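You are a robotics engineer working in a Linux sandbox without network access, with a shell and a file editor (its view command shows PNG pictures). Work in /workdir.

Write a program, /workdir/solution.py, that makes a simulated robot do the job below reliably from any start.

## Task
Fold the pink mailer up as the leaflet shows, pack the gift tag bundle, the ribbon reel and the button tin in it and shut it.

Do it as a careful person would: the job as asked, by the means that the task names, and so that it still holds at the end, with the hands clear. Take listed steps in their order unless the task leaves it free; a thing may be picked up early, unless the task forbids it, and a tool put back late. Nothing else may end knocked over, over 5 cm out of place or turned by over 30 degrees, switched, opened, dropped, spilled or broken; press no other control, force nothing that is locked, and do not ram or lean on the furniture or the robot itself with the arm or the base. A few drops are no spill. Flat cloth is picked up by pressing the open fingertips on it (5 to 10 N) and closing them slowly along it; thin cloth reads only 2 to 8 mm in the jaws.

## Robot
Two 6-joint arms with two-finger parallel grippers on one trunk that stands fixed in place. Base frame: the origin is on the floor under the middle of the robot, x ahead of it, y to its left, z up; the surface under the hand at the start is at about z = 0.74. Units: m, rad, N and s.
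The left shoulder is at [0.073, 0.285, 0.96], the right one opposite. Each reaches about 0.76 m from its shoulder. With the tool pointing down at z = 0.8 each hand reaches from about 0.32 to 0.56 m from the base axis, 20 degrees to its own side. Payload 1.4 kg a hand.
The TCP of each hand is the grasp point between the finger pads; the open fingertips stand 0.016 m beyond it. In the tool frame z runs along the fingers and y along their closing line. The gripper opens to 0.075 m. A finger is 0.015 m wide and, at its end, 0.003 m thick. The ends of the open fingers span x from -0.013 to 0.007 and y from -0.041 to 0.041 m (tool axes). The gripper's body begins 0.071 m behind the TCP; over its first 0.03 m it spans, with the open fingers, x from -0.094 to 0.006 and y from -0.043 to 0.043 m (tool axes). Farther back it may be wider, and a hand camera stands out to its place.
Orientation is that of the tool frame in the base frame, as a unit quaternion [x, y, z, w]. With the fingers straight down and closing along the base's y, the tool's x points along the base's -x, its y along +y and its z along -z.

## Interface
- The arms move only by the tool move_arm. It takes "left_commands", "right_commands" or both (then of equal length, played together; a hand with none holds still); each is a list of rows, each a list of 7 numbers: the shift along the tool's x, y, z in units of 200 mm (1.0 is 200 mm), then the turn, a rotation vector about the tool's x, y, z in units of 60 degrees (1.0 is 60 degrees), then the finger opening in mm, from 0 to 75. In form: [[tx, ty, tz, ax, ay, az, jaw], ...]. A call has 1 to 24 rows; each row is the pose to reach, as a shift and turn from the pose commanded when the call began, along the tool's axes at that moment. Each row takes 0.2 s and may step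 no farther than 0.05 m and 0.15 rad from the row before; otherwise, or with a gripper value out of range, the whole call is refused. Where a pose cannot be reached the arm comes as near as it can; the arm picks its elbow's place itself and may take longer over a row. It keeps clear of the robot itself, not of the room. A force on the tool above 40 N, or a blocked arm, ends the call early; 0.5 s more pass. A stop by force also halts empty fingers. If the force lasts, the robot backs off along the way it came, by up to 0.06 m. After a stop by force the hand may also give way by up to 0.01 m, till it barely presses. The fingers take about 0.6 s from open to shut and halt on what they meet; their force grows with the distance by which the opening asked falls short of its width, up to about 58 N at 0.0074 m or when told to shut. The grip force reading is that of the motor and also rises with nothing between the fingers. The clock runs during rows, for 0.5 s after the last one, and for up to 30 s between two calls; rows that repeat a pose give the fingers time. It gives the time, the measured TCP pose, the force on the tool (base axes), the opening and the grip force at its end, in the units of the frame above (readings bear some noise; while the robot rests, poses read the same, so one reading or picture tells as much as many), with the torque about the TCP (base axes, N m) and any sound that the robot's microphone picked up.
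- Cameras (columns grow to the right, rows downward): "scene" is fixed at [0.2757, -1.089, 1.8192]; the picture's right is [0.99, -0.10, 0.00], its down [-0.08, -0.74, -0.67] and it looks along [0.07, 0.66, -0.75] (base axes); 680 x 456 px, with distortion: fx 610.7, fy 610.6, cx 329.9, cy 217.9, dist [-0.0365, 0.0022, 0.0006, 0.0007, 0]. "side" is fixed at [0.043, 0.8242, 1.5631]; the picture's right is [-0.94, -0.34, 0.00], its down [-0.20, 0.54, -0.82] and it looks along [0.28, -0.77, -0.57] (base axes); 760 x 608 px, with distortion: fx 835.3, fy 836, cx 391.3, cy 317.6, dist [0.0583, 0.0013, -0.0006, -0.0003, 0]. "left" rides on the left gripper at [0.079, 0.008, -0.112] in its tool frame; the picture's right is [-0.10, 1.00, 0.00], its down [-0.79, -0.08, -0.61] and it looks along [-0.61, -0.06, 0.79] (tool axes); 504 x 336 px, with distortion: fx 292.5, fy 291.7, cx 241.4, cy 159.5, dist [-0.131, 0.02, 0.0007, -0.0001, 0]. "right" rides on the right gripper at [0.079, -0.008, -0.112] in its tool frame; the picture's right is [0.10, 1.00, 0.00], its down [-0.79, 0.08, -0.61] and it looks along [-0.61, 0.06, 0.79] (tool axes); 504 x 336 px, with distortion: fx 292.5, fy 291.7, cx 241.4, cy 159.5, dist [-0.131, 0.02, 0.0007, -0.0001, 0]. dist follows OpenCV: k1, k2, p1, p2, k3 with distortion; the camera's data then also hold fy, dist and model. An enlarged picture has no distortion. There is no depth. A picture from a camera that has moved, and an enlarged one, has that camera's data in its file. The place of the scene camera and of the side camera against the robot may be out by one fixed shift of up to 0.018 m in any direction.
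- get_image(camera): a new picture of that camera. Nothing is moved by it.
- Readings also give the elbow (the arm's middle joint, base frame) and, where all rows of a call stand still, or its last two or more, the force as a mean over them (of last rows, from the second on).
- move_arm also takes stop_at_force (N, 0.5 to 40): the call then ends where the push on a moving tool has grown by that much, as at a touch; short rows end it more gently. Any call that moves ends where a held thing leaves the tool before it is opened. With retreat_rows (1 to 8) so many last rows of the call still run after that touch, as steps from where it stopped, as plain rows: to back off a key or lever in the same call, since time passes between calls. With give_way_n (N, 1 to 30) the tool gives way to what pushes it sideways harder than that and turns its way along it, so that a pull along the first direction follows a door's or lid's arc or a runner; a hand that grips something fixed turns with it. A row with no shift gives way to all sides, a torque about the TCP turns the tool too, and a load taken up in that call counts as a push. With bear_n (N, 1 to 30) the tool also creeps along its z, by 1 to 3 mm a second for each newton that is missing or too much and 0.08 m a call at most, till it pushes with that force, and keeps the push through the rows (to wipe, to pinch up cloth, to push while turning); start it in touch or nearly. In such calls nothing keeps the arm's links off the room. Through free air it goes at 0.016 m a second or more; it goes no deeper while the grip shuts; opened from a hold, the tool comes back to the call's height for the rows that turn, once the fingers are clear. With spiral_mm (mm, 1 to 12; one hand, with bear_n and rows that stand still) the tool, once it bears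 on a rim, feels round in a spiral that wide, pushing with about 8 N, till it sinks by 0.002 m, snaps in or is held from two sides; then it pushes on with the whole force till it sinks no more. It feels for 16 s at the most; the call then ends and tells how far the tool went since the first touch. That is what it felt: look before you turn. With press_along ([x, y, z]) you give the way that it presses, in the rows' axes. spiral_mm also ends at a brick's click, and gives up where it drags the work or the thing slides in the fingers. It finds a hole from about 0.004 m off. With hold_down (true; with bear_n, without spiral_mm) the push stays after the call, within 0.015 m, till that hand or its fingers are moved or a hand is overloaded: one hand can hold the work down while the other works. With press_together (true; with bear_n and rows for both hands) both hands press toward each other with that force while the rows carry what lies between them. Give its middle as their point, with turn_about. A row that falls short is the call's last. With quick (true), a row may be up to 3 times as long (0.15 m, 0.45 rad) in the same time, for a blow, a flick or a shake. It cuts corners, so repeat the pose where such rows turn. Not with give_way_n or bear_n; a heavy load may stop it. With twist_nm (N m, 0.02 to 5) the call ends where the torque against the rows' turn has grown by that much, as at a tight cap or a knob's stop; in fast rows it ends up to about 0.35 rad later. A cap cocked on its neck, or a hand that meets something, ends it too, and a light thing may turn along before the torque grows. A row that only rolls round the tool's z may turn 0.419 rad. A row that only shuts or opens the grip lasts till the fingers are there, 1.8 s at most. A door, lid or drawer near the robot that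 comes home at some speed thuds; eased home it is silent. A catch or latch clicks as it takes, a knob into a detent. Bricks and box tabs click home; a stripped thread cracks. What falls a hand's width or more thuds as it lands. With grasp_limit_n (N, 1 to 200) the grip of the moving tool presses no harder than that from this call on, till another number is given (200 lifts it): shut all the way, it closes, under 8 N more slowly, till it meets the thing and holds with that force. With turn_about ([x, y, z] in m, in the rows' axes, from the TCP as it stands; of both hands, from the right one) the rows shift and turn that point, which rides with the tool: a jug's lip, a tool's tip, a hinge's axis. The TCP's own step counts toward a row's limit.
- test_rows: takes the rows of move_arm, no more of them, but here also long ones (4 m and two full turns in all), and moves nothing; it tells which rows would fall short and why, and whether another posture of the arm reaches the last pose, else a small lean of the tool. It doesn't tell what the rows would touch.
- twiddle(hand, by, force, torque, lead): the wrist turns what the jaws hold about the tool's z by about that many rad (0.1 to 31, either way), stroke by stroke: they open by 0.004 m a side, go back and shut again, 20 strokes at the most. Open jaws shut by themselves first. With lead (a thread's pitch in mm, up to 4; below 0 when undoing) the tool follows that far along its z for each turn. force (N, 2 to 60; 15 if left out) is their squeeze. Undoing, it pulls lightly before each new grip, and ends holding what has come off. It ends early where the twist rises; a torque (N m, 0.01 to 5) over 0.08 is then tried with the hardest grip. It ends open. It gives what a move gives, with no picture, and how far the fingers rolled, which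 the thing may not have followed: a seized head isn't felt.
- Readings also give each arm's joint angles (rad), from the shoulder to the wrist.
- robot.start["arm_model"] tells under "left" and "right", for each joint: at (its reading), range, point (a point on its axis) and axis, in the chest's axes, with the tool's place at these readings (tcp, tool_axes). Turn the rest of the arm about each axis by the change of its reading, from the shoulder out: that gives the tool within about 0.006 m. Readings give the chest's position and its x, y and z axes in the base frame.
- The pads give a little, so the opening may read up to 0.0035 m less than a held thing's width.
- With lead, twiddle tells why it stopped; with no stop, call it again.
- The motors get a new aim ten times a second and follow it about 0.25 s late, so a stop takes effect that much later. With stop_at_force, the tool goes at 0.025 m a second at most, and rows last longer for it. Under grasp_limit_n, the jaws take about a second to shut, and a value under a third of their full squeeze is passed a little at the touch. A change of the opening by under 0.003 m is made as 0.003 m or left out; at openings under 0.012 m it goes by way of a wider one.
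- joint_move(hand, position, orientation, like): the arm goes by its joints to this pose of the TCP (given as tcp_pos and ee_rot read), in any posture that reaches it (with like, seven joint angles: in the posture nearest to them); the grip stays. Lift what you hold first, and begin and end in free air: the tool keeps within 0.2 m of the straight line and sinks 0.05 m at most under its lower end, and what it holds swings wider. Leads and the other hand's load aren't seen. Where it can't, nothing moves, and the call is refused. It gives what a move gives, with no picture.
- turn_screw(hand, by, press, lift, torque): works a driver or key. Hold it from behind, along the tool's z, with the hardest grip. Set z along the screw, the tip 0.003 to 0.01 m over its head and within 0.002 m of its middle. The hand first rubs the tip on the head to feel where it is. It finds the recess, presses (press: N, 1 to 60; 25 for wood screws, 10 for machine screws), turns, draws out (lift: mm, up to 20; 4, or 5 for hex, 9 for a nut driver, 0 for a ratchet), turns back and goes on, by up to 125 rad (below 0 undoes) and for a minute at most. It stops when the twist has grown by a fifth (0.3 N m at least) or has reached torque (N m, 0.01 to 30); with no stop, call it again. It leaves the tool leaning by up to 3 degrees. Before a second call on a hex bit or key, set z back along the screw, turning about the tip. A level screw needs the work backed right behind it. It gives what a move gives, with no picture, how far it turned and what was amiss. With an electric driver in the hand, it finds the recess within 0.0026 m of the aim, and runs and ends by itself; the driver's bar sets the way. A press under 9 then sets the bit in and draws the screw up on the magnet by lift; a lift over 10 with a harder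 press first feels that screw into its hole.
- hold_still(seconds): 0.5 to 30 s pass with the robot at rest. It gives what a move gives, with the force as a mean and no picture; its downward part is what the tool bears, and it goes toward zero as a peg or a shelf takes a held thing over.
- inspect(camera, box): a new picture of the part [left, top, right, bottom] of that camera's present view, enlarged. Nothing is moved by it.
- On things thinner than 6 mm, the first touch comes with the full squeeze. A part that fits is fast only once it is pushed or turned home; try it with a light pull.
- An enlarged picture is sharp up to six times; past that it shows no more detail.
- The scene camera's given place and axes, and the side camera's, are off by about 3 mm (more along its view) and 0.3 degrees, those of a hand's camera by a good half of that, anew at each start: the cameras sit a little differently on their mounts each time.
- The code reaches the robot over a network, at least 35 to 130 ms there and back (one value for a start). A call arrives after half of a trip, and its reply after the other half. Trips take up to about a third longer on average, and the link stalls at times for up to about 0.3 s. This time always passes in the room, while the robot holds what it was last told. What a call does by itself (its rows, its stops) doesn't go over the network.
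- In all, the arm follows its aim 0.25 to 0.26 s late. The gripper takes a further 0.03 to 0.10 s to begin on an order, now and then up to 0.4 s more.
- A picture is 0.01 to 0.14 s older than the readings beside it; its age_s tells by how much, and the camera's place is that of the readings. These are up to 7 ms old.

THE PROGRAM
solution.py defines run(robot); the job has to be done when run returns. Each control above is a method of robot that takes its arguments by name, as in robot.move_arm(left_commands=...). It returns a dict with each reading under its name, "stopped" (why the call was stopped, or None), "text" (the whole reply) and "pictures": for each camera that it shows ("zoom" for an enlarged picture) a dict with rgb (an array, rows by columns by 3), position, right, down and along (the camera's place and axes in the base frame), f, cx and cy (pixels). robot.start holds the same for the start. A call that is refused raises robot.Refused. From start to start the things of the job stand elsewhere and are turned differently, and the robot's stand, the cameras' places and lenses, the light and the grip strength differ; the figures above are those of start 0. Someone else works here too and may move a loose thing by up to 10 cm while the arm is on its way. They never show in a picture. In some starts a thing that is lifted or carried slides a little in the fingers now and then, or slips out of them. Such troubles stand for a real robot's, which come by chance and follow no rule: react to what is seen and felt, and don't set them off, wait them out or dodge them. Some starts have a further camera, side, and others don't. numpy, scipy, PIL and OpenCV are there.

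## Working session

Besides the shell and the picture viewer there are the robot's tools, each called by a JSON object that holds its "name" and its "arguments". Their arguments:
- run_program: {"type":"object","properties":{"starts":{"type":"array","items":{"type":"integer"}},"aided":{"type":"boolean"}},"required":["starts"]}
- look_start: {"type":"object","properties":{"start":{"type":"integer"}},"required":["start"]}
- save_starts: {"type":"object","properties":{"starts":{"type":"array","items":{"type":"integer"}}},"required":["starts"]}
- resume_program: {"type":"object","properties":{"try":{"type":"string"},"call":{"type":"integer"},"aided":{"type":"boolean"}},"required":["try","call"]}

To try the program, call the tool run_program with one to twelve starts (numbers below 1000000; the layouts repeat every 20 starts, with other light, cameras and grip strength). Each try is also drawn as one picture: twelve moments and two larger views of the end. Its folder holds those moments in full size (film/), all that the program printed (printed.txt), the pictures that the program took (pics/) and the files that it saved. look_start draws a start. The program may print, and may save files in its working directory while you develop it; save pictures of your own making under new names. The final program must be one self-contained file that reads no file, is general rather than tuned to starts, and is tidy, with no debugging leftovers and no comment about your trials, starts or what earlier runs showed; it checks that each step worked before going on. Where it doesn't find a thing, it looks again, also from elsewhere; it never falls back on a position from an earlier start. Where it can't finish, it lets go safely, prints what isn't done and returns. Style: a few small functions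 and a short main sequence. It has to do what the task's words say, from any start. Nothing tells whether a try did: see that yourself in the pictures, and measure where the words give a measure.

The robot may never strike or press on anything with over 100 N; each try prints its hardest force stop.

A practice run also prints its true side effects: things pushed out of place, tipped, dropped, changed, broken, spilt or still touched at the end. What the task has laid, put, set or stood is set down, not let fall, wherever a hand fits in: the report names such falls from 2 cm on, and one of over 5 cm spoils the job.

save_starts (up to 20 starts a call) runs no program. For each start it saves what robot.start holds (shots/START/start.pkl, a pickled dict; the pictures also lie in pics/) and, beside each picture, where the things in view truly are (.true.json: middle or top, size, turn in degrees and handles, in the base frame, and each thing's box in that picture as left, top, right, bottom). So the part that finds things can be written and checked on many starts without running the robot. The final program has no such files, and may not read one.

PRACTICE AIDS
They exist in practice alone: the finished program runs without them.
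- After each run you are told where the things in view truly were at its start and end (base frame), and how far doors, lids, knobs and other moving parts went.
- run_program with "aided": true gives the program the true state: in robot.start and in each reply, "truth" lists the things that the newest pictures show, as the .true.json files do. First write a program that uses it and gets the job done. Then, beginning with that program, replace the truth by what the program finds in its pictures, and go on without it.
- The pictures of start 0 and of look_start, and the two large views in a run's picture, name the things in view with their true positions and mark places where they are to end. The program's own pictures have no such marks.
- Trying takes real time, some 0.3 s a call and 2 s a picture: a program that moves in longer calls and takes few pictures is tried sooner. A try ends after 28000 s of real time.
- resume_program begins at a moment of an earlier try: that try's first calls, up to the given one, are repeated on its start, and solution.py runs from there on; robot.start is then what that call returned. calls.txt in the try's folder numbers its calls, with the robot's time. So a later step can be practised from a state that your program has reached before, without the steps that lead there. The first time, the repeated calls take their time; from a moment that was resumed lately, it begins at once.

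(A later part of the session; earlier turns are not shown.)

```bash
cd /workdir/dev; cat main.py dbg.py x1.py mk.sh off.py lkl.py lk.py
```

```text
class Job(Lid):
    """Making room, packing, and the order of the steps."""

    def find(self):
        """Finds the things that are still to be packed; they are looked for from several places."""
        self.step_aside(*self.rig.arms)
        missing = list(self.loose)
        for least, y in ((0.8, 0.45), (0.8, 0.18), (0.78, 0.3), (0.75, 0.55), (0.72, 0.3), (0.69, 0.3)):
            cams = self.eyes.around()
            self.loose.update({name: find_thing(cams, name, (self.foot / 2 + 0.08, 0, TABLE), (self.foot / 2 - 0.08, 0.7), least) for name in missing})
            missing = [name for name in missing if self.loose[name] is None]
            if not missing:
                return
            self.rig.move({a: easy(a, np.array([0.33, y * a.sign, 0.97])) for a in self.rig.arms}, free=True)
        raise Failed('the %s is not in sight' % missing[0])

    def sight(self, arm, name, T, G, jaw):
        """Brings the hand to short of the pose G; gives the place of the thing at T as that hand sees it, or None if it has gone."""
        for _ in range(3):
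            short = lifted(G @ pose([0, 0, -0.04]), 0.025)
            self.rig.move({arm: [lifted(short, 0.06), short]}, jaw={arm: jaw}, free=True)
            seen = find_thing([self.eyes.hand(arm)], name, T[:3, 3], (0.03, 0.03))
            if seen is None or gap(seen, T)[0] < 0.02:
                return seen
            G, T = pose((seen - T)[:3, 3]) @ G, seen
        return None

    def shove(self, arm, name, T, target):
        """Slides a thing over the table under the shut fingertips."""
        def over(p, z):
            return easy(arm, np.r_[p[:2], TABLE + TALL + z], -85 * arm.sign)
        rig = self.rig
        T = self.sight(arm, name, T, over(T[:3, 3], 0.01), 60)
        if T is not None:
            way = unit(np.r_[target - T[:2, 3], 0])
            p = T[:3, 3] - 0.004 * way
            rig.move({arm: over(p, 0.02)}, jaw={arm: 0}, wait=2)
            rig.settle([arm], 0.003, 2)
            rig.move({arm: over(p, 0)}, step=0.008)
            rig.move({arm: over(p, 0)}, push={arm: -6 * Z})
            rig.move({arm: [over(s, 0) for s in np.linspace(p[:2], target, 6)[1:]]}, push={arm: 2 * way - 6 * Z}, step=0.02)
            rig.move({arm: [lifted(arm.tip(), z) for z in (0, 0.015, 0.1)]}, step=0.02)

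    def put_aside(self, name, y=0.33):
        """Slides a thing to a free spot within easy reach, so far to its own side."""
        T = self.loose[name]
        arm = self.left if T[1, 3] > 0 else self.right
        others = [P[:2, 3] for n, P in self.loose.items() if n != name]

        def room(spot):
            way = np.linspace(T[:2, 3], spot, 8)[2:]
            return min([0.085] + [np.linalg.norm(way - p, axis=1).min() for p in others]) - 0.05 * np.linalg.norm(spot - T[:2, 3])
        near, far = (0.37, 0.48) if name == TAGS else (0.3, 0.52)
        self.shove(arm, name, T, max((np.array([x, y * arm.sign]) for x in np.linspace(max(self.foot - 0.355, near), far, 9)), key=room))

    def make_room(self):
        """Slides the things that lie where the folding goes on to the sides."""
        def clear():
            self.find()
            inside[:] = [name for name, T in self.loose.items()
                         if abs(T[1, 3]) < np.interp(T[0, 3] - self.station, (-0.16, -0.12, 0.16, 0.2), (0.26, 0.3, 0.3, 0.25))]
            return not inside
        inside = []
        self.until(clear, lambda: self.put_aside(max(inside, key=lambda name: abs(self.loose[name][1, 3]))), 'there is no room to fold', tries=7)

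    def lay_out(self):
        """Finds the blank, learns how arms and cameras truly stand, and lays the blank before the robot."""
        self.step_aside(*self.rig.arms)
        self.B = self.eyes.survey(find_mailer(self.eyes.around(), {}), [((-40, 110, 130), -20, 10, 0), ((0, 110, 80), -70, 20, 0), ((-30, 110, 90), 0, 0, 40)])
        self.step_aside(*self.rig.arms, jaw=0)
        self.eyes.align(self.B)
        self.foot = find_leaflet(self.eyes.around())
        self.station = np.interp(self.foot, (0.55, 0.62, 0.72, 0.8), (0.4, 0.42, 0.42, 0.46))
        self.askew = 48 * (self.foot < 0.635)
        self.loose = dict.fromkeys(THINGS)
        self.make_room()
        self.lay(-3)
        self.B = self.eyes.survey(self.B, [((-30, 110, 80), 0, 0, 40), ((-40, 120, 70), 35, 0, 0), ((40, 110, 50), 0, 35, 0),
                                           ((-60, 100, 70), -90, 5, 15), ((-20, 150, 100), 0, 10, 0), ((0, 100, 40), -40, 40, 0)])
        self.stand_by(*self.rig.arms)
        self.eyes.align(self.B)

    def grasp(self, arm, name, T, lean):
        """The best tool pose to take a thing by, or None if there is none."""
        options = []
        for yaw in np.array([0, 180]) + heading(T) if name == TAGS else np.arange(-45, 136, 15) * -arm.sign:
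            G = pose(T[:3, 3], rot(Z, yaw)) @ pose([0, 0, 0.004], rot(-Y, lean) @ DOWN)
            q, (off, askew) = arm.solve(lifted(G, 0.05), arm.rest)
            ease = np.r_[q - arm.range[:, 0], arm.range[:, 1] - q, q[2] - 0.45, 0.5].min()
            fingers = app(G, [[0, y, 0] for y in (-0.04, 0.04)])
            room = min([np.linalg.norm(fingers - P[:3, 3], axis=1).min() for n, P in self.loose.items() if n != name] + [0.05])
            body = app(G, [[0.09, 0, -0.14], [-0.098, 0, -0.073], [-0.044, 0, -0.19], [0, 0.05, -0.03], [0, -0.05, -0.03]])
            clear = (np.abs(app(inv(self.B), body)[:, :2]) > [0.09, 0.15]).any(1).all() and body[:, 0].min() > 0.19
            if off < 0.001 and askew < 0.03 and ease > 0.17 and room > 0.036 and clear:
                options.append((ease + 20 * room - 0.001 * abs(heading(G @ pose(R=DOWN))), G))
        return max(options, key=lambda o: o[0])[1] if options else None

    def pick(self, arm, name, lean):
        """Takes a thing off the table, or slides it to where that can be done. True if the hand holds it."""
        rig, T, width = self.rig, self.loose[name], THINGS[name][0]
        G = self.grasp(arm, name, T, lean)
        if G is None:
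            return self.put_aside(name, 0.26 if abs(T[1, 3]) > 0.3 else 0.33)
        T = self.sight(arm, name, T, G, min(width + 24, 72))
        G = None if T is None else self.grasp(arm, name, T, lean)
        if G is not None:
            rig.move({arm: lifted(G, 0.03)})
            rig.settle([arm], 0.002, 2)
            rig.move({arm: G}, step=0.008)
            rig.jaws(arm, width + 8)
            rig.jaws(arm, 0, 4, grasp_limit_n=18)
            if abs(arm.width - width + 1.5) < 4:
                return True
            rig.jaws(arm, 72, grasp_limit_n=200)
        rig.move({arm: [lifted(arm.goal, z) for z in (0.02, 0.08)]})

    def put_in(self, arm, name, v, yaw, lean):
        """Carries a thing round the open lid and sets it down in the tray, v mm to the left of its middle."""
        def place(u, v, z):
            return self.at(arm, (u, v, z), yaw, lean * (yaw == 0), lean * (yaw != 0))
        rig, width, v = self.rig, THINGS[name][0], v * arm.sign
        wide = v + 7 * np.sign(v)
        way = [place(-30, 215, 80), place(-22, 120, 82), place(-10, wide, 80)]
        held = rig.move({arm: [lifted(arm.goal, 0.015), lifted(arm.goal, 0.04), *way]}, step=0.025, carry=True)
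        if held and arm.width > width - 8:
            rig.settle([arm], 0.002, 2)
            if rig.move({arm: [place(-7, wide, 45), place(-4, wide, 12), place(-3, v, 6.5)]}, step=0.006, carry=True):
                rig.settle([arm], 0.002, 2)
        rig.jaws(arm, width + 6, grasp_limit_n=200)
        if app(inv(self.B), arm.goal[:3, 3])[2] < 0.06:
            rig.move({arm: [lifted(arm.goal, 0.018), place(-7, v, 45), place(-12, v, 80), *way[1::-1]]}, step=0.015)

    def in_tray(self):
        """Looks into the tray from above. True if more lies in it than before."""
        arm, before = self.left if heading(self.B) > 0 else self.right, self.filled
        over = [self.at(arm, (-26, v, 115), 90, 12, 6) for v in (190, 60)]
        self.rig.move({arm: over}, jaw={arm: 75}, free=True)
        self.filled = covered(self.eyes.hand(arm), self.B)
        self.rig.move({arm: over[0]}, free=True)
        return self.filled > before + 700

    def stow(self, name, v):
        """Packs a thing. The mailer is turned so that the wrist stays clear of the open lid."""
        yaw, lean = (0, 33) if name == TAGS else (90, 23)
        self.find()
        arm = self.left if self.loose[name][1, 3] > 0 else self.right
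        sign = -arm.sign if name == TAGS else arm.sign
        if heading(self.B) * sign < 28:
            self.hold(self.left if sign > 0 else self.right, turn=40 * sign)
            self.let_go()
            self.look()
        if self.pick(arm, name, lean):
            self.put_in(arm, name, v, yaw, lean)
            self.stand_by(*self.rig.arms, off=240)
            self.look()
            if self.in_tray():
                del self.loose[name]

    def pack(self):
        self.hold(self.right, turn=-40)
        self.let_go()
        self.look()
        self.filled = 0
        for name, v in zip(THINGS, (0, 43.5, -42.5)):
            self.until(lambda: name not in self.loose, lambda: self.stow(name, v), 'the %s does not get into the mailer' % name, tries=7)
        self.stand_by(*self.rig.arms)

    def steps(self):
        return [('lay the blank out', self.lay_out), ('fold the front and back walls', self.fold_walls), ('fold the ears', self.fold_ears),
                ('fold the side walls', self.fold_sides), ('pack the things', self.pack), ('fold the wings', self.fold_wings), ('shut the lid', self.shut)]

    def withdraw(self):
        """Opens both hands and lifts them clear."""
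        for arm in self.rig.arms:
            try:
                self.back_off(arm)
            except (Failed, self.rig.robot.Refused):
                pass


def run(robot):
    job = Job(robot)
    steps = job.steps()
    try:
        while steps:
            steps[0][1]()
            del steps[0]
    except (Failed, robot.Refused) as trouble:
        job.withdraw()
        print('Stopped: %s. Not done: %s.' % (trouble, ', '.join(name for name, _ in steps)))


# ---------------- dev harness ----------------
import pickle, os, sys, glob, json, time, traceback
np.set_printoptions(suppress=True, linewidth=170, precision=2)
TRUTH={};CLOCK=[0,0]
def log(*a):
    with open('log.txt','a') as f: print('%4d'%CLOCK[1],*a,file=f)
def bp(B): return '(%.1f %.1f %.1f)'%(B[0,3]*1e3,B[1,3]*1e3,heading(B))
def truth_box():
    m=TRUTH.get('pink mailer')
    return pose([*m['centre'][:2],0.74],rot(Z,m['yaw']+90))@pose([-.0513*(1-np.cos(np.radians(m['tilt']))),0,0]) if m else None
def short(n): return ''.join(w[0].upper() if w in('left','right') else w[:2] for w in n.split()[2:] if w not in('wall',))
KEY={'fr':'front','ba':'back','li':'lid','tufl':'flap'}
for t in'LR': KEY.update({t+'frea':'front ear'+t,t+'baea':'back ear'+t,t+'ou':'outer'+t,t+'to':'top'+t,t+'in':'inner'+t,t+'liwi':'wing'+t})
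def true_angles():
    o={KEY.get(short(n),n):t['now'] for n,t in TRUTH.items() if 'now' in t and 'mailer' in n}
    if 'pink mailer' in TRUTH: o['base']=TRUTH['pink mailer']['tilt']
    return o
def abbr(h): return h.replace('front ear','fe').replace('back ear','be').replace('outer','o').replace('inner','i').replace('wing','w').replace('top','t')
def caller(n=2):
    names=[f.name for f in traceback.extract_stack()[:-n] if f.name not in('<lambda>','until','g','w','move','play','_traced','run','<module>','stroke','<listcomp>','<dictcomp>')]
    return '/'.join(names[-2:])
class Count:
    def __init__(s,robot): s.r=robot;s.start=robot.start;s.Refused=robot.Refused
    def __getattr__(s,k):
        f=getattr(s.r,k)
        def g(**kw):
            try: r=f(**kw)
            except s.Refused as e: log('REFUSED',k,e);raise
            CLOCK[1]+=1;CLOCK[0]=r.get('clock',CLOCK[0])
            if k in('get_image','inspect'): TRUTH.update({t['name']:t for t in r.get('truth',[])})
            else:
                s.last=r
                if r.get('stopped'): log('STOP',caller(),r['stopped'][:200 if 'limit' in r['stopped'] else 60])
                for key,v in r.items():
                    if not re.match('stops so|left_|right_|clock|chest|text|truth|stopped|pictures|(left|right) joints',key): log('HEARD',caller(),key,str(v)[:80])
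            return r
        return g
OWN=('Arm','Rig','Eyes','Job')
class _P(pickle.Pickler):
    def persistent_id(s,o):
        if isinstance(o,Count): return 'robot'
        if isinstance(o,type) and o.__name__ in OWN: return o.__name__
    def reducer_override(s,o):
        if type(o).__name__ in OWN: return object.__new__,(type(o),),o.__dict__
        return NotImplemented
def state(r): return [r.get('clock',0)/1000]+[x for s in SIDES for x in (*r[s+'_joint angles'],*r[s+'_tcp_pos'])]
STEP=[0]
def keep(job,label=''):
    c=job.rig.robot
    if not hasattr(c.__dict__.get('last'),'get'): return
    name='ck%d_%d'%(STEP[0],CLOCK[1])
    with open(name+'.pkl','wb') as f: _P(f).dump((job,STEP[0],CLOCK[1]))
    json.dump(state({**c.last,'clock':CLOCK[0]}),open(name+'.json','w'));log('CK',name,label,'t=%.0f'%CLOCK[0])
def take(c):
    me=np.array(state(c.start))
    d,f=min((np.abs(np.array(json.load(open(f)))-me).sum(),f) for f in sorted(glob.glob('/workdir/runs/*/ck*.json'))[::-1])
    class U(pickle.Unpickler):
        def persistent_load(s,k): return c if k=='robot' else globals()[k]
    job,STEP[0],CLOCK[1]=U(open(f[:-4]+'pkl','rb')).load();log('RESUMED',f,'%.4f'%d);job.rig.clicks=0
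    return job
def hook(cls,name,after):
    f=getattr(cls,name)
    def w(*a,**k):
        r=f(*a,**k);after(r,*a,**k);return r
    setattr(cls,name,w)
def slim(c): return {**{k:v for k,v in c.items() if k not in('red','hint','rgb')},'jpg':cv2.imencode('.jpg',c['rgb'],[cv2.IMWRITE_JPEG_QUALITY,97,cv2.IMWRITE_JPEG_SAMPLING_FACTOR,0x111111])[1]}
CAMS=[]
def _close(f):
    def w(self,*a):
        TRUTH.clear();CAMS[:]=f(self,*a);return list(CAMS)
    return w
Eyes.close=_close(Eyes.close)
def measured(r,self,B0,angles,before,loose):
    B,ang=r;Bt,at=truth_box(),true_angles();s='look %s %s'%(caller(),bp(B))
    d=inv(B0)@B
    if gap(B0,B)[0]>.004 or abs(heading(d))>1.5: s+=' moved'+bp(d)
    if Bt is not None:
        if not hasattr(self,'gauge'): self.gauge=B@inv(Bt)
        s+=' err'+bp(inv(self.gauge@Bt)@B)
    for h in ang:
        if loose.get(h,0)>2.5 or abs(ang[h]-at.get(h,ang[h]))>6: s+=' %s=%.0f/%s'%(abbr(h),ang[h],'%.0f'%at[h] if h in at else '?')
    log(s)
    with open('look%04d.pkl'%CLOCK[1],'wb') as f: pickle.dump(dict(cams=[slim(c) for c in CAMS],prior=(B0,dict(angles),dict(before),loose),fit=r,Bt=Bt,at=at,gauge=getattr(self,'gauge',None),who=caller(),things={n:TRUTH.get(n) for n in THINGS}),f)
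hook(Eyes,'measure',measured)
def aligned(r,self,B):
    Bt=truth_box()
    if Bt is not None: self.gauge=B@inv(Bt)
    log('align',bp(B),'true',Bt is not None and bp(Bt),{k:(app(T,self.fixed[k]['position'])-self.fixed[k]['position']).__mul__(1000).round().tolist() for k,T in self.shift.items()})
hook(Eyes,'align',aligned)
MIS=[]
hook(Eyes,'calibrate',lambda r,self:MIS.__setitem__(slice(None),r))
hook(Eyes,'survey',lambda r,self,*a:log('survey',len(self.places),np.round(MIS,1),[(np.degrees(a.offset).round(1).tolist(),(a.seat*1000).round().tolist()) for a in self.rig.arms]))
_find=find_thing
SCORE=[];_match=match_thing
def match_thing(*a):
    r=_match(*a);SCORE.append(r[0]);return r
def find_thing(cams,name,*a,**k):
    SCORE.clear()
    T=_find(cams,name,*a,**k);t=TRUTH.get(name)
    if len(cams)==1: pickle.dump(dict(cams=[slim(c) for c in cams],name=name,a=a,k=k,t=t),open('thing%04d.pkl'%CLOCK[1],'wb'))
    log('thing',caller(1).split('/')[0],name.split()[1],'%.2f'%max(SCORE[1::2]),T is not None and bp(T),t and '(%.1f %.1f %.0f) z%.0f'%(t['centre'][0]*1e3,t['centre'][1]*1e3,t.get('yaw',0),t['centre'][2]*1e3-740))
    return T
def where(job,a,label=''):
    B=job.B;f=lambda v:'(%.0f %.0f %.0f)'%tuple(v);log(label,a.tag,f(app(inv(B),a.tip()[:3,3])*1000),'e'+f(B[:3,:3].T@(a.tip()-a.goal)[:3,3]*1000),'F'+f(B[:3,:3].T@a.force),'w%.1f'%a.width)
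hook(Bench,'pinch',lambda r,self,arm,*a:where(self,arm,'pinched '+caller()))
def _pre(cls,name):
    f=getattr(cls,name)
    def w(self,*a,**k):
        keep(self,name);return f(self,*a,**k)
    setattr(cls,name,w)
for cls,name in((Walls,'fold_back'),(Tray,'fold_side'),(Lid,'fold_wing'),(Lid,'lower_lid')): _pre(cls,name)
UNTIL=[99];TRACE=set();JOB=[]
def _traced(r,self,commands,*a,**k):
    names={f.name:f.lineno for f in traceback.extract_stack()}
    for n in TRACE&set(names):
        for arm in commands:
            if arm is not JOB[0].holder and not {'stand_by','step_aside','lay'}&set(names): where(JOB[0],arm,'~%s:%d'%(n,names[n]))
    for n in set(SNAP)&set(names) if not {'stand_by','settle'}&set(names) else []: snap(JOB[0],n,[h+a.tag*(h in('wing','outer','top','inner')) for a in list(commands)[:1] for h in SNAP[n]])
SNAP={}
hook(Rig,'play',_traced)
def run(robot):
    c=Count(robot);t0=time.time()
    job=take(c) if robot.start.get('clock',0)>1 else Job(c)
    steps=job.steps();end='done';JOB.append(job)
    try:
        while STEP[0]<min(len(steps),UNTIL[0]):
            keep(job,steps[STEP[0]][0]);steps[STEP[0]][1]();STEP[0]+=1
        keep(job,'end')
    except (Failed,robot.Refused) as e:
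        end='FAILED %s @ %s'%(e,'/'.join(f.name for f in traceback.extract_tb(e.__traceback__)[1:] if f.name not in('<lambda>','until','w')))
    except Exception: end='CRASH '+traceback.format_exc()[-500:]
    TRUTH.clear()
    for k in job.eyes.fixed: c.get_image(camera=k)
    log(end,'t=%.0f real=%.0f'%(CLOCK[0],time.time()-t0),' '.join('%s=%.0f'%(abbr(h),v) for h,v in true_angles().items()))
    print(end[:200])
def snap(job,label,hinges=(),cam=None):
    TRUTH.clear()
    if isinstance(cam,Arm): job.eyes.hand(cam)
    else: job.eyes.zooms(job.B,job.angles)
    at,Bt=true_angles(),truth_box()
    log('snap',label,' '.join('%s=%.0f'%(abbr(h),at.get(h,np.nan)) for h in hinges),Bt is not None and bp(inv(job.B)@job.eyes.gauge@Bt))
_cov=covered
def covered(cam,B):
    r=_cov(cam,B);log('covered',r,*['%s(%.0f %.0f %.0f)'%(n.split()[1],*app(inv(truth_box()),TRUTH[n]['centre'])*1000) for n in THINGS if n in TRUTH and truth_box() is not None]);pickle.dump(dict(cam=slim(cam),B=B),open('cover%04d.pkl'%CLOCK[1],'wb'));return r
TRACE|={'put_in','fold_side','lower_lid','press_lid','raise_base','flip_front'}
SNAP.update(lower_lid=('lid','flap'))
_shut=Lid.shut
def shut(self):
    try: _shut(self)
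    finally:
        self.rig.robot.hold_still(seconds=5);snap(self,'end',('lid','flap','wingL','wingR','base'))
Lid.shut=shut
#!/bin/bash
# dev build: mk.sh [extra.py ...]; final build: mk.sh final
cd /workdir/dev
if [ "$1" = final ]; then cat core.py box.py vis.py items.py cal.py job.py main.py > /workdir/solution.py
else cat core.py box.py vis.py items.py cal.py job.py main.py dbg.py "$@" > /workdir/solution.py; fi
import pickle,sys,glob,time
for f in('core','box','vis','items','cal','job','main','geo'): exec(compile(open('/workdir/dev/%s.py'%f).read(),f+'.py','exec'))
np.set_printoptions(suppress=True, linewidth=170, precision=2)
def bp(B): return '(%.1f %.1f %.1f)'%(B[0,3]*1e3,B[1,3]*1e3,heading(B))
class FakeRobot:
    start=pickle.load(open('/workdir/shots/1/start.pkl','rb'));Refused=KeyError
    def hold_still(seconds): pass
rig=Rig(FakeRobot);L,R=rig.arms
def load(f):
    class U(pickle.Unpickler):
        def persistent_load(s,k): return FakeRobot if k=='robot' else globals()[k]
    return U(open(glob.glob('/workdir/runs/'+f+'*.pkl')[0],'rb')).load()[0]
def slab(a,q,jaw):
    S,lab=spheres(a,q,jaw);h=(np.hypot(np.maximum(S[:,0]-.15,0),np.maximum(np.abs(S[:,2]-.895)-.025,0))-S[:,3])*1000
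    return round(h.min()),lab[h.argmin()],(S[h.argmin()]*1000).round()
exec(open('/workdir/dev/off.py').read())
def look(f):
    d=pickle.load(open(glob.glob('/workdir/runs/'+f+'*.pkl')[0],'rb'))
    d['cams']=[prepared({**c,'rgb':cv2.imdecode(c['jpg'],1)},np.eye(4),c['doubt']) for c in d['cams']]
    return d
# python3 lk.py out.png run/lookNNNN ... : montage of the pictures of looks
import pickle,sys,cv2,numpy as np,glob
rows=[]
for f in sys.argv[2:]:
    d=pickle.load(open(glob.glob('/workdir/runs/'+f+'*.pkl')[0],'rb'))
    ims=[cv2.imdecode(c['jpg'],1)[...,::-1] for c in d['cams']]
    ims=[cv2.resize(i,(int(i.shape[1]*330/i.shape[0]),330)) for i in ims]
    r=np.hstack(ims).copy();cv2.putText(r,f,(3,14),0,.5,(0,255,255),1);rows.append(r)
W=max(r.shape[1] for r in rows)
cv2.imwrite(sys.argv[1],np.vstack([np.pad(r,((0,0),(0,W-r.shape[1]),(0,0))) for r in rows]))
```

```bash
cd /workdir/dev; cat geo.py dry.py dryall.sh; ls ../runs | tail -30
```

```text
def line(a,b,r,n): return [[*(np.array(a,float)+(np.array(b,float)-a)*s),r] for s in np.linspace(0,1,n)]
def tool_spheres(jaw,sign):
    S=[]
    for s in(1,-1):
        for z in(1.5,5,9,14,20,27,35,44,54,64,73):
            r=np.interp(z,[0,28,55,75],[3,6.5,15,22])/2;back=np.interp(z,[0,28,55,66,73],[-7.5,-31,-55,-70,-98]);y=s*(jaw/2+r)
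            S+=line([6-r,y,-z],[back+r,y,-z],r,int((6-back)/(2.2*r))+2)
    nf=len(S)
    for x in(-82,-57,-31,-6):
        for y in(-30,0,30): S.append([x,y,-95,13])
    S+=line([-44,0,-125],[-44,0,-195],29,4)+[[-84,0,-118,15]]+line([-10,0,-144],[80,8*sign,-144],6,8)+[[88,8*sign,-142,17]]
    return np.array(S)/1000,nf
def spheres(a,q,jaw):
    T,P,A=a.chain(q);T=T@TIP;S,nf=tool_spheres(jaw,a.sign);S[:,:3]=app(T,S[:,:3])
    W=app(T,[-.044,0,-.184]);out=A[4]*np.sign(A[4]@(P[4]-W))
    f=unit(P[2]-P[3])
    E=line(W+out*.045,W+out*.075,0.03,2)+line(P[3]-A[3]*.012,P[3]+A[3]*.012,.034,2)+line(P[3]+f*.04,P[2],.035,7)
    lab=['finger']*nf+['rail']*12+['cyl']*5+['cam']*9+['j5']*2+['j4']*2+['fore']*7
    return np.vstack([S,E]),lab
def clearance(S1,S2):
    D=np.linalg.norm(S1[:,None,:3]-S2[None,:,:3],axis=2)-S1[:,None,3]-S2[None,:,3]
    i,j=np.unravel_index(D.argmin(),D.shape);return D[i,j],i,j
def panel_dist(S,B,ang):
    out={}
    for n,F in frames(ang).items():
        p=app(inv(B@F),S[:,:3])*1000;poly=np.array(PANELS[n][3],np.float32)
        d=np.array([max(0,-cv2.pointPolygonTest(poly,(float(a),float(b)),True)) for a,b in p[:,:2]])
        out[n]=np.hypot(d,p[:,2]-1.5)-1.5-S[:,3]*1000
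    return out
def check(rig,B,poses,ang={},label='',near=12):
    """poses {arm:(T,jaw)}"""
    SS={};s=label
    for a,(T,jaw) in poses.items():
        q,e=a.ik(T,np.radians([-40*a.sign,50,90,40,90,0]),tool=TIP);S,lab=spheres(a,q,jaw);SS[a]=S
        s+=' | %s'%a.side[0].upper()
        if e[0]>.001 or e[1]>.02: s+=' UNREACH(%.0fmm %.0fdeg)'%(e[0]*1e3,np.degrees(e[1]))
        m=np.degrees(np.minimum(q-a.range[:,0],a.range[:,1]-q));
        if m.min()<18: s+=' J%d:%.0f'%(m.argmin()+1,m.min())
        h=(S[:,2]-S[:,3]-.74)*1000;h[:lab.index('rail')//2][:8]=99;k=[i for i in range(len(S)) if lab[i]!='finger'];i=k[h[k].argmin()]
        if h[i]<30: s+=' table:%s %.0f'%(lab[i],h[i])
        d=(np.hypot(np.maximum(S[:,0]-.15,0),np.maximum(np.abs(S[:,2]-.895)-.025,0))-S[:,3])*1000
        if d.min()<35: s+=' slab:%s %.0f'%(lab[d.argmin()],d.min())
        for n,d in panel_dist(S,B,ang).items():
            i=d.argmin()
            if d[i]<near: s+=' %s:%s@%.0f %.0f'%(n,lab[i],-1000*app(inv(T),S[i,:3])[2],d[i])
    if len(SS)==2:
        d,i,j=clearance(*SS.values());s+=' || arms %.0f %s/%s'%(d*1000,lab[i],lab[j])
    print(s)
def margin(a,T):
    """least joint margin in degrees (negative: beyond), ignoring limits in IK"""
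    q0,_=a.ik(T,np.radians([-40*a.sign,50,90,40,90,0]),tool=TIP)
    q,e=a.ik(T,q0,limits=False,tool=TIP)
    if e[0]>.002 or e[1]>.03: return -99
    return np.degrees(np.minimum(q-a.range[:,0],a.range[:,1]-q)).min()
def poly_dist(poly,p):
    a=np.array(poly,float);b=np.roll(a,-1,0);d=b-a
    t=(((p[:,None]-a)*d).sum(2)/(d*d).sum(1).clip(1e-9)).clip(0,1)
    D=np.linalg.norm(p[:,None]-a-t[...,None]*d,axis=2).min(1)
    return np.where(within(poly,p/1000),0,D)
def panel_dist(S,B,ang):
    out={}
    for n,F in frames(ang).items():
        p=app(inv(B@F),S[:,:3])*1000
        out[n]=np.hypot(poly_dist(PANELS[n][3],p[:,:2]),p[:,2]-1.5)-1.5-S[:,3]*1000
    return out
FOOT=.61
def scores(a,T,jaw,B,ang,work=(),other=None,skip=()):
    """named clearances; the work panels may be touched by the fingertip only"""
    q,e=a.ik(T,np.radians([-40*a.sign,50,90,40,90,0]),tool=TIP)
    if e[0]>.001 or e[1]>.02: return {'ik':-50-np.degrees(e[1])}
    S,lab=spheres(a,q,jaw);lab=np.array(lab);depth=-1000*app(inv(T),S[:,:3])[:,2]
    m=np.degrees(np.minimum(q-a.range[:,0],a.range[:,1]-q));o={'J%d'%(m.argmin()+1):m.min()*1.5-8}
    body=lab!='finger'
    o['table']=((S[:,2]-S[:,3]-.74)*1000)[body].min()-20
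    o['slab']=((np.hypot(np.maximum(S[:,0]-.15,0),np.maximum(np.abs(S[:,2]-.895)-.025,0))-S[:,3])*1000).min()-30
    o['leaf']=(((FOOT-S[:,0])*.883+(S[:,2]-.74)*.47-S[:,3])*1000).min()-10
    for n,d in panel_dist(S,B,ang).items():
        if n in skip: continue
        if n in work: d=np.where(depth>12,d+12*(1-depth/60).clip(0),99)
        o[n+':'+lab[d.argmin()]]=d.min()
    if other is not None:
        d,i,j=clearance(S,other);o['arm:'+lab[i]]=d*1000-22
    return o
def worst(o,k=2): return ' '.join('%s=%.0f'%kv for kv in sorted(o.items(),key=lambda kv:kv[1])[:k])
def body(a,T,jaw): return spheres(a,a.ik(T,np.radians([-40*a.sign,50,90,40,90,0]),tool=TIP)[0],jaw)[0]
SLACK={'finger':20,'rail':11,'cyl':16,'cam':14,'j5':15,'j4':15,'fore':15}
def chest(S,lab):
    dx=S[:,0]-.147;dz=np.maximum(S[:,2]-.855,.803-S[:,2])
    return (np.hypot(dx.clip(0),dz.clip(0))+np.maximum(dx,dz).clip(None,0)-S[:,3])*1000-np.array([SLACK[l] for l in lab])
# offline dry run: python3 dry.py foot [first step] ; reports the least clearances per routine
exec(open('/workdir/dev/off.py').read())
import traceback,collections
FOOT=float(sys.argv[1]);EDGE=FOOT-.405
REP=collections.OrderedDict();SWEPT=[];ROWS=[0]
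Arm.lag=lambda s,q:np.zeros((2,6))
FLEX=FLEX*0
_plan=Arm.plan
def plan(s,path,push):
    s.real=_plan(s,path,0*push);return _plan(s,path,push)
Arm.plan=plan
def who():
    n=[f.name for f in traceback.extract_stack() if f.filename in('job.py','main.py','cal.py') and f.name not in('<lambda>','until','fold','stroke')]
    return '/'.join(n[-2:]) if n[-1] in('stand_by','pinch','release','slide','bend','step_aside','roll') else n[-1]
def play(self,commands,jaws={},carry=False,**o):
    w=who();rep=REP.setdefault(w,{});n=len(next(iter(commands.values())));ROWS[0]+=n+2.5
    for i in range(n):
        for a,q in commands.items():
            a.qc=q[i];r=a.real[min(i,len(a.real)-1)] if a.real else a.q;step=np.degrees(np.abs(r-a.q).max());rep['jump']=min(rep.get('jump',(99,))[0],30-step),a.tag
            a.q=r;a.jaw=jaws[a][i] if a in jaws else a.jaw;a.width=max(a.jaw,3 if w not in('pick','put_in') else job.thing-1.5);a.read=a.cmd=a.fk(a.q)
        if i%2 and i<n-1: continue
        SS={a:spheres(a,a.q,a.jaw) for a in self.arms}
        def note(k,v,txt):
            if v<rep.get(k,(1e9,))[0]: rep[k]=(v,txt+(' '+str((app(inv(job.B),a.tip()[:3,3])*1000).round()) if k in('slab','leaf') or w=='put_in' else ''))
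        CC={a:spheres(a,a.qc,a.jaw)[0] for a in self.arms};d,p,r=min(clearance(SS[L][0],SS[R][0]),clearance(CC[L],CC[R]));note('arms',d*1000-22,SS[L][1][p]+'/'+SS[R][1][r])
        for a in commands:
            S,lab=SS[a];lab=np.array(lab);m=np.degrees(np.minimum(a.qc-a.range[:,0],a.range[:,1]-a.qc));note('joint',m.min(),a.tag+'J%d'%(m.argmin()+1))
            note('askew',10-np.degrees(gap(a.tip(),a.goal)[1]) if i==n-1 else 99,a.tag)
            h=np.where(lab!='finger',(S[:,2]-S[:,3]-.74)*1000,999);note('table',h.min()-10,a.tag+lab[h.argmin()])
            h=np.minimum(chest(S,lab),chest(CC[a],lab));note('slab',h.min(),a.tag+lab[h.argmin()])
            h=((FOOT-S[:,0])*.883+(S[:,2]-.74)*.47-S[:,3])*1000;note('leaf',h.min(),a.tag+lab[h.argmin()])
            SWEPT.append(S[S[:,2]-S[:,3]<.74+.030])
            if o.get('_free') or w.endswith(('stand_by','step_aside','put_in','pick')):
                for pn,d in panel_dist(S,job.B,job.angles).items():
                    if (not w.endswith('stand_by') or i>0) and not(pn=='base' and w=='put_in'): note('box'+lab[d.argmin()]*(w=='put_in'),d.min(),a.tag+lab[d.argmin()]+':'+pn)
        if job.angles['front']>0 and w!='fold_front':
            P=np.concatenate([app(job.B@T,RIMS[k][0]) for k,T in frames(job.angles).items()]);note('boxleaf',(((FOOT-P[:,0])*.883+(P[:,2]-.74)*.47)*1000).min(),'')
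            P=P[P[:,2]<.76];SWEPT.append(np.c_[P[::3],np.zeros(len(P[::3]))]);note('edge',(job.B[0,3]-EDGE)*1000-30,'')
    for a in commands: a.real=[]
    return True
Rig.play=play
_move=Rig.move
def move(self,paths,*a,**k):
    if k.get('free'): k['_free']=True
    return _move(self,paths,*a,**k)
Rig.move=move
Rig.settle=lambda *a,**k:None
Rig.clicks=property(lambda s:time.time(),lambda s,v:None)
Eyes.measure=lambda s,B,angles,before,loose:(B,dict(angles))
Eyes.sight=lambda s,a:None
Eyes.calibrate=lambda s:np.zeros(0)
Eyes.align=Eyes.around=lambda *a:None
find_mailer=lambda *a:pose([float(sys.argv[2]) if len(sys.argv)>2 else EDGE+.1,float(sys.argv[3]) if len(sys.argv)>3 else -.05,TABLE],rot(Z,float(sys.argv[4]) if len(sys.argv)>4 else 15))
find_leaflet=lambda c:FOOT
job=Job(FakeRobot);L,R=job.rig.arms;job.B=find_mailer()
WORLD={n:pose([x,y,TABLE],rot(Z,t)) for n,(x,y,t) in zip(THINGS,eval(sys.argv[5]) if len(sys.argv)>5 else ((EDGE+.2,.35,40),(EDGE+.1,-.36,0),(EDGE+.27,-.33,0)))};IN=set()
find_thing=lambda c,n,*a,**k:WORLD[n]
Eyes.hand=lambda *a:None
covered=lambda c,B:time.time()*1e9
_stow,_shove=Job.stow,Job.shove
def stow(s,n,v):
    s.thing=THINGS[n][0];T=WORLD[n];_stow(s,n,v)
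    if WORLD[n] is T: IN.add(n)
def shove(s,a,n,T,t): print('shove',n,T[:2,3],t);_shove(s,a,n,T,t);WORLD[n]=pose([*t,TABLE],T[:3,:3])
Job.stow,Job.shove=stow,shove
SW={}
try:
    for name,f in job.steps():
        SWEPT.clear();f();SW[name]=np.concatenate(SWEPT)
except Failed as e: print('FAILED',e,[f.name for f in traceback.extract_tb(e.__traceback__)])
for w,rep in REP.items():
    s=' '.join('%s=%.0f(%s)'%(k,*v) for k,v in rep.items() if v[0]<dict(joint=9,askew=5,jump=10).get(k,15))
    if s: print('%-26s'%w,s)
print('rows',ROWS[0],'->',ROWS[0]*.2,'s')
pickle.dump(SW,open('/tmp/swept_%s.pkl'%sys.argv[1],'wb'))
cd /workdir/dev
(for f in 0.56 0.605; do echo == $f; python3 dry.py $f; done) > /tmp/a.txt 2>&1 & (for f in 0.705 0.77; do echo == $f; python3 dry.py $f; done) > /tmp/b.txt 2>&1; wait; cat /tmp/a.txt /tmp/b.txt
074_start47
074_start49
074_start53
074_start55
074_start57
074_start58
075_start61
075_start62
075_start63
075_start64
075_start67
075_start68
075_start70
075_start71
075_start72
075_start74
075_start78
075_start79
076_start64
077_start9
078_start80
078_start82
078_start83
078_start85
078_start87
078_start89
078_start93
078_start94
078_start98
078_start99
```

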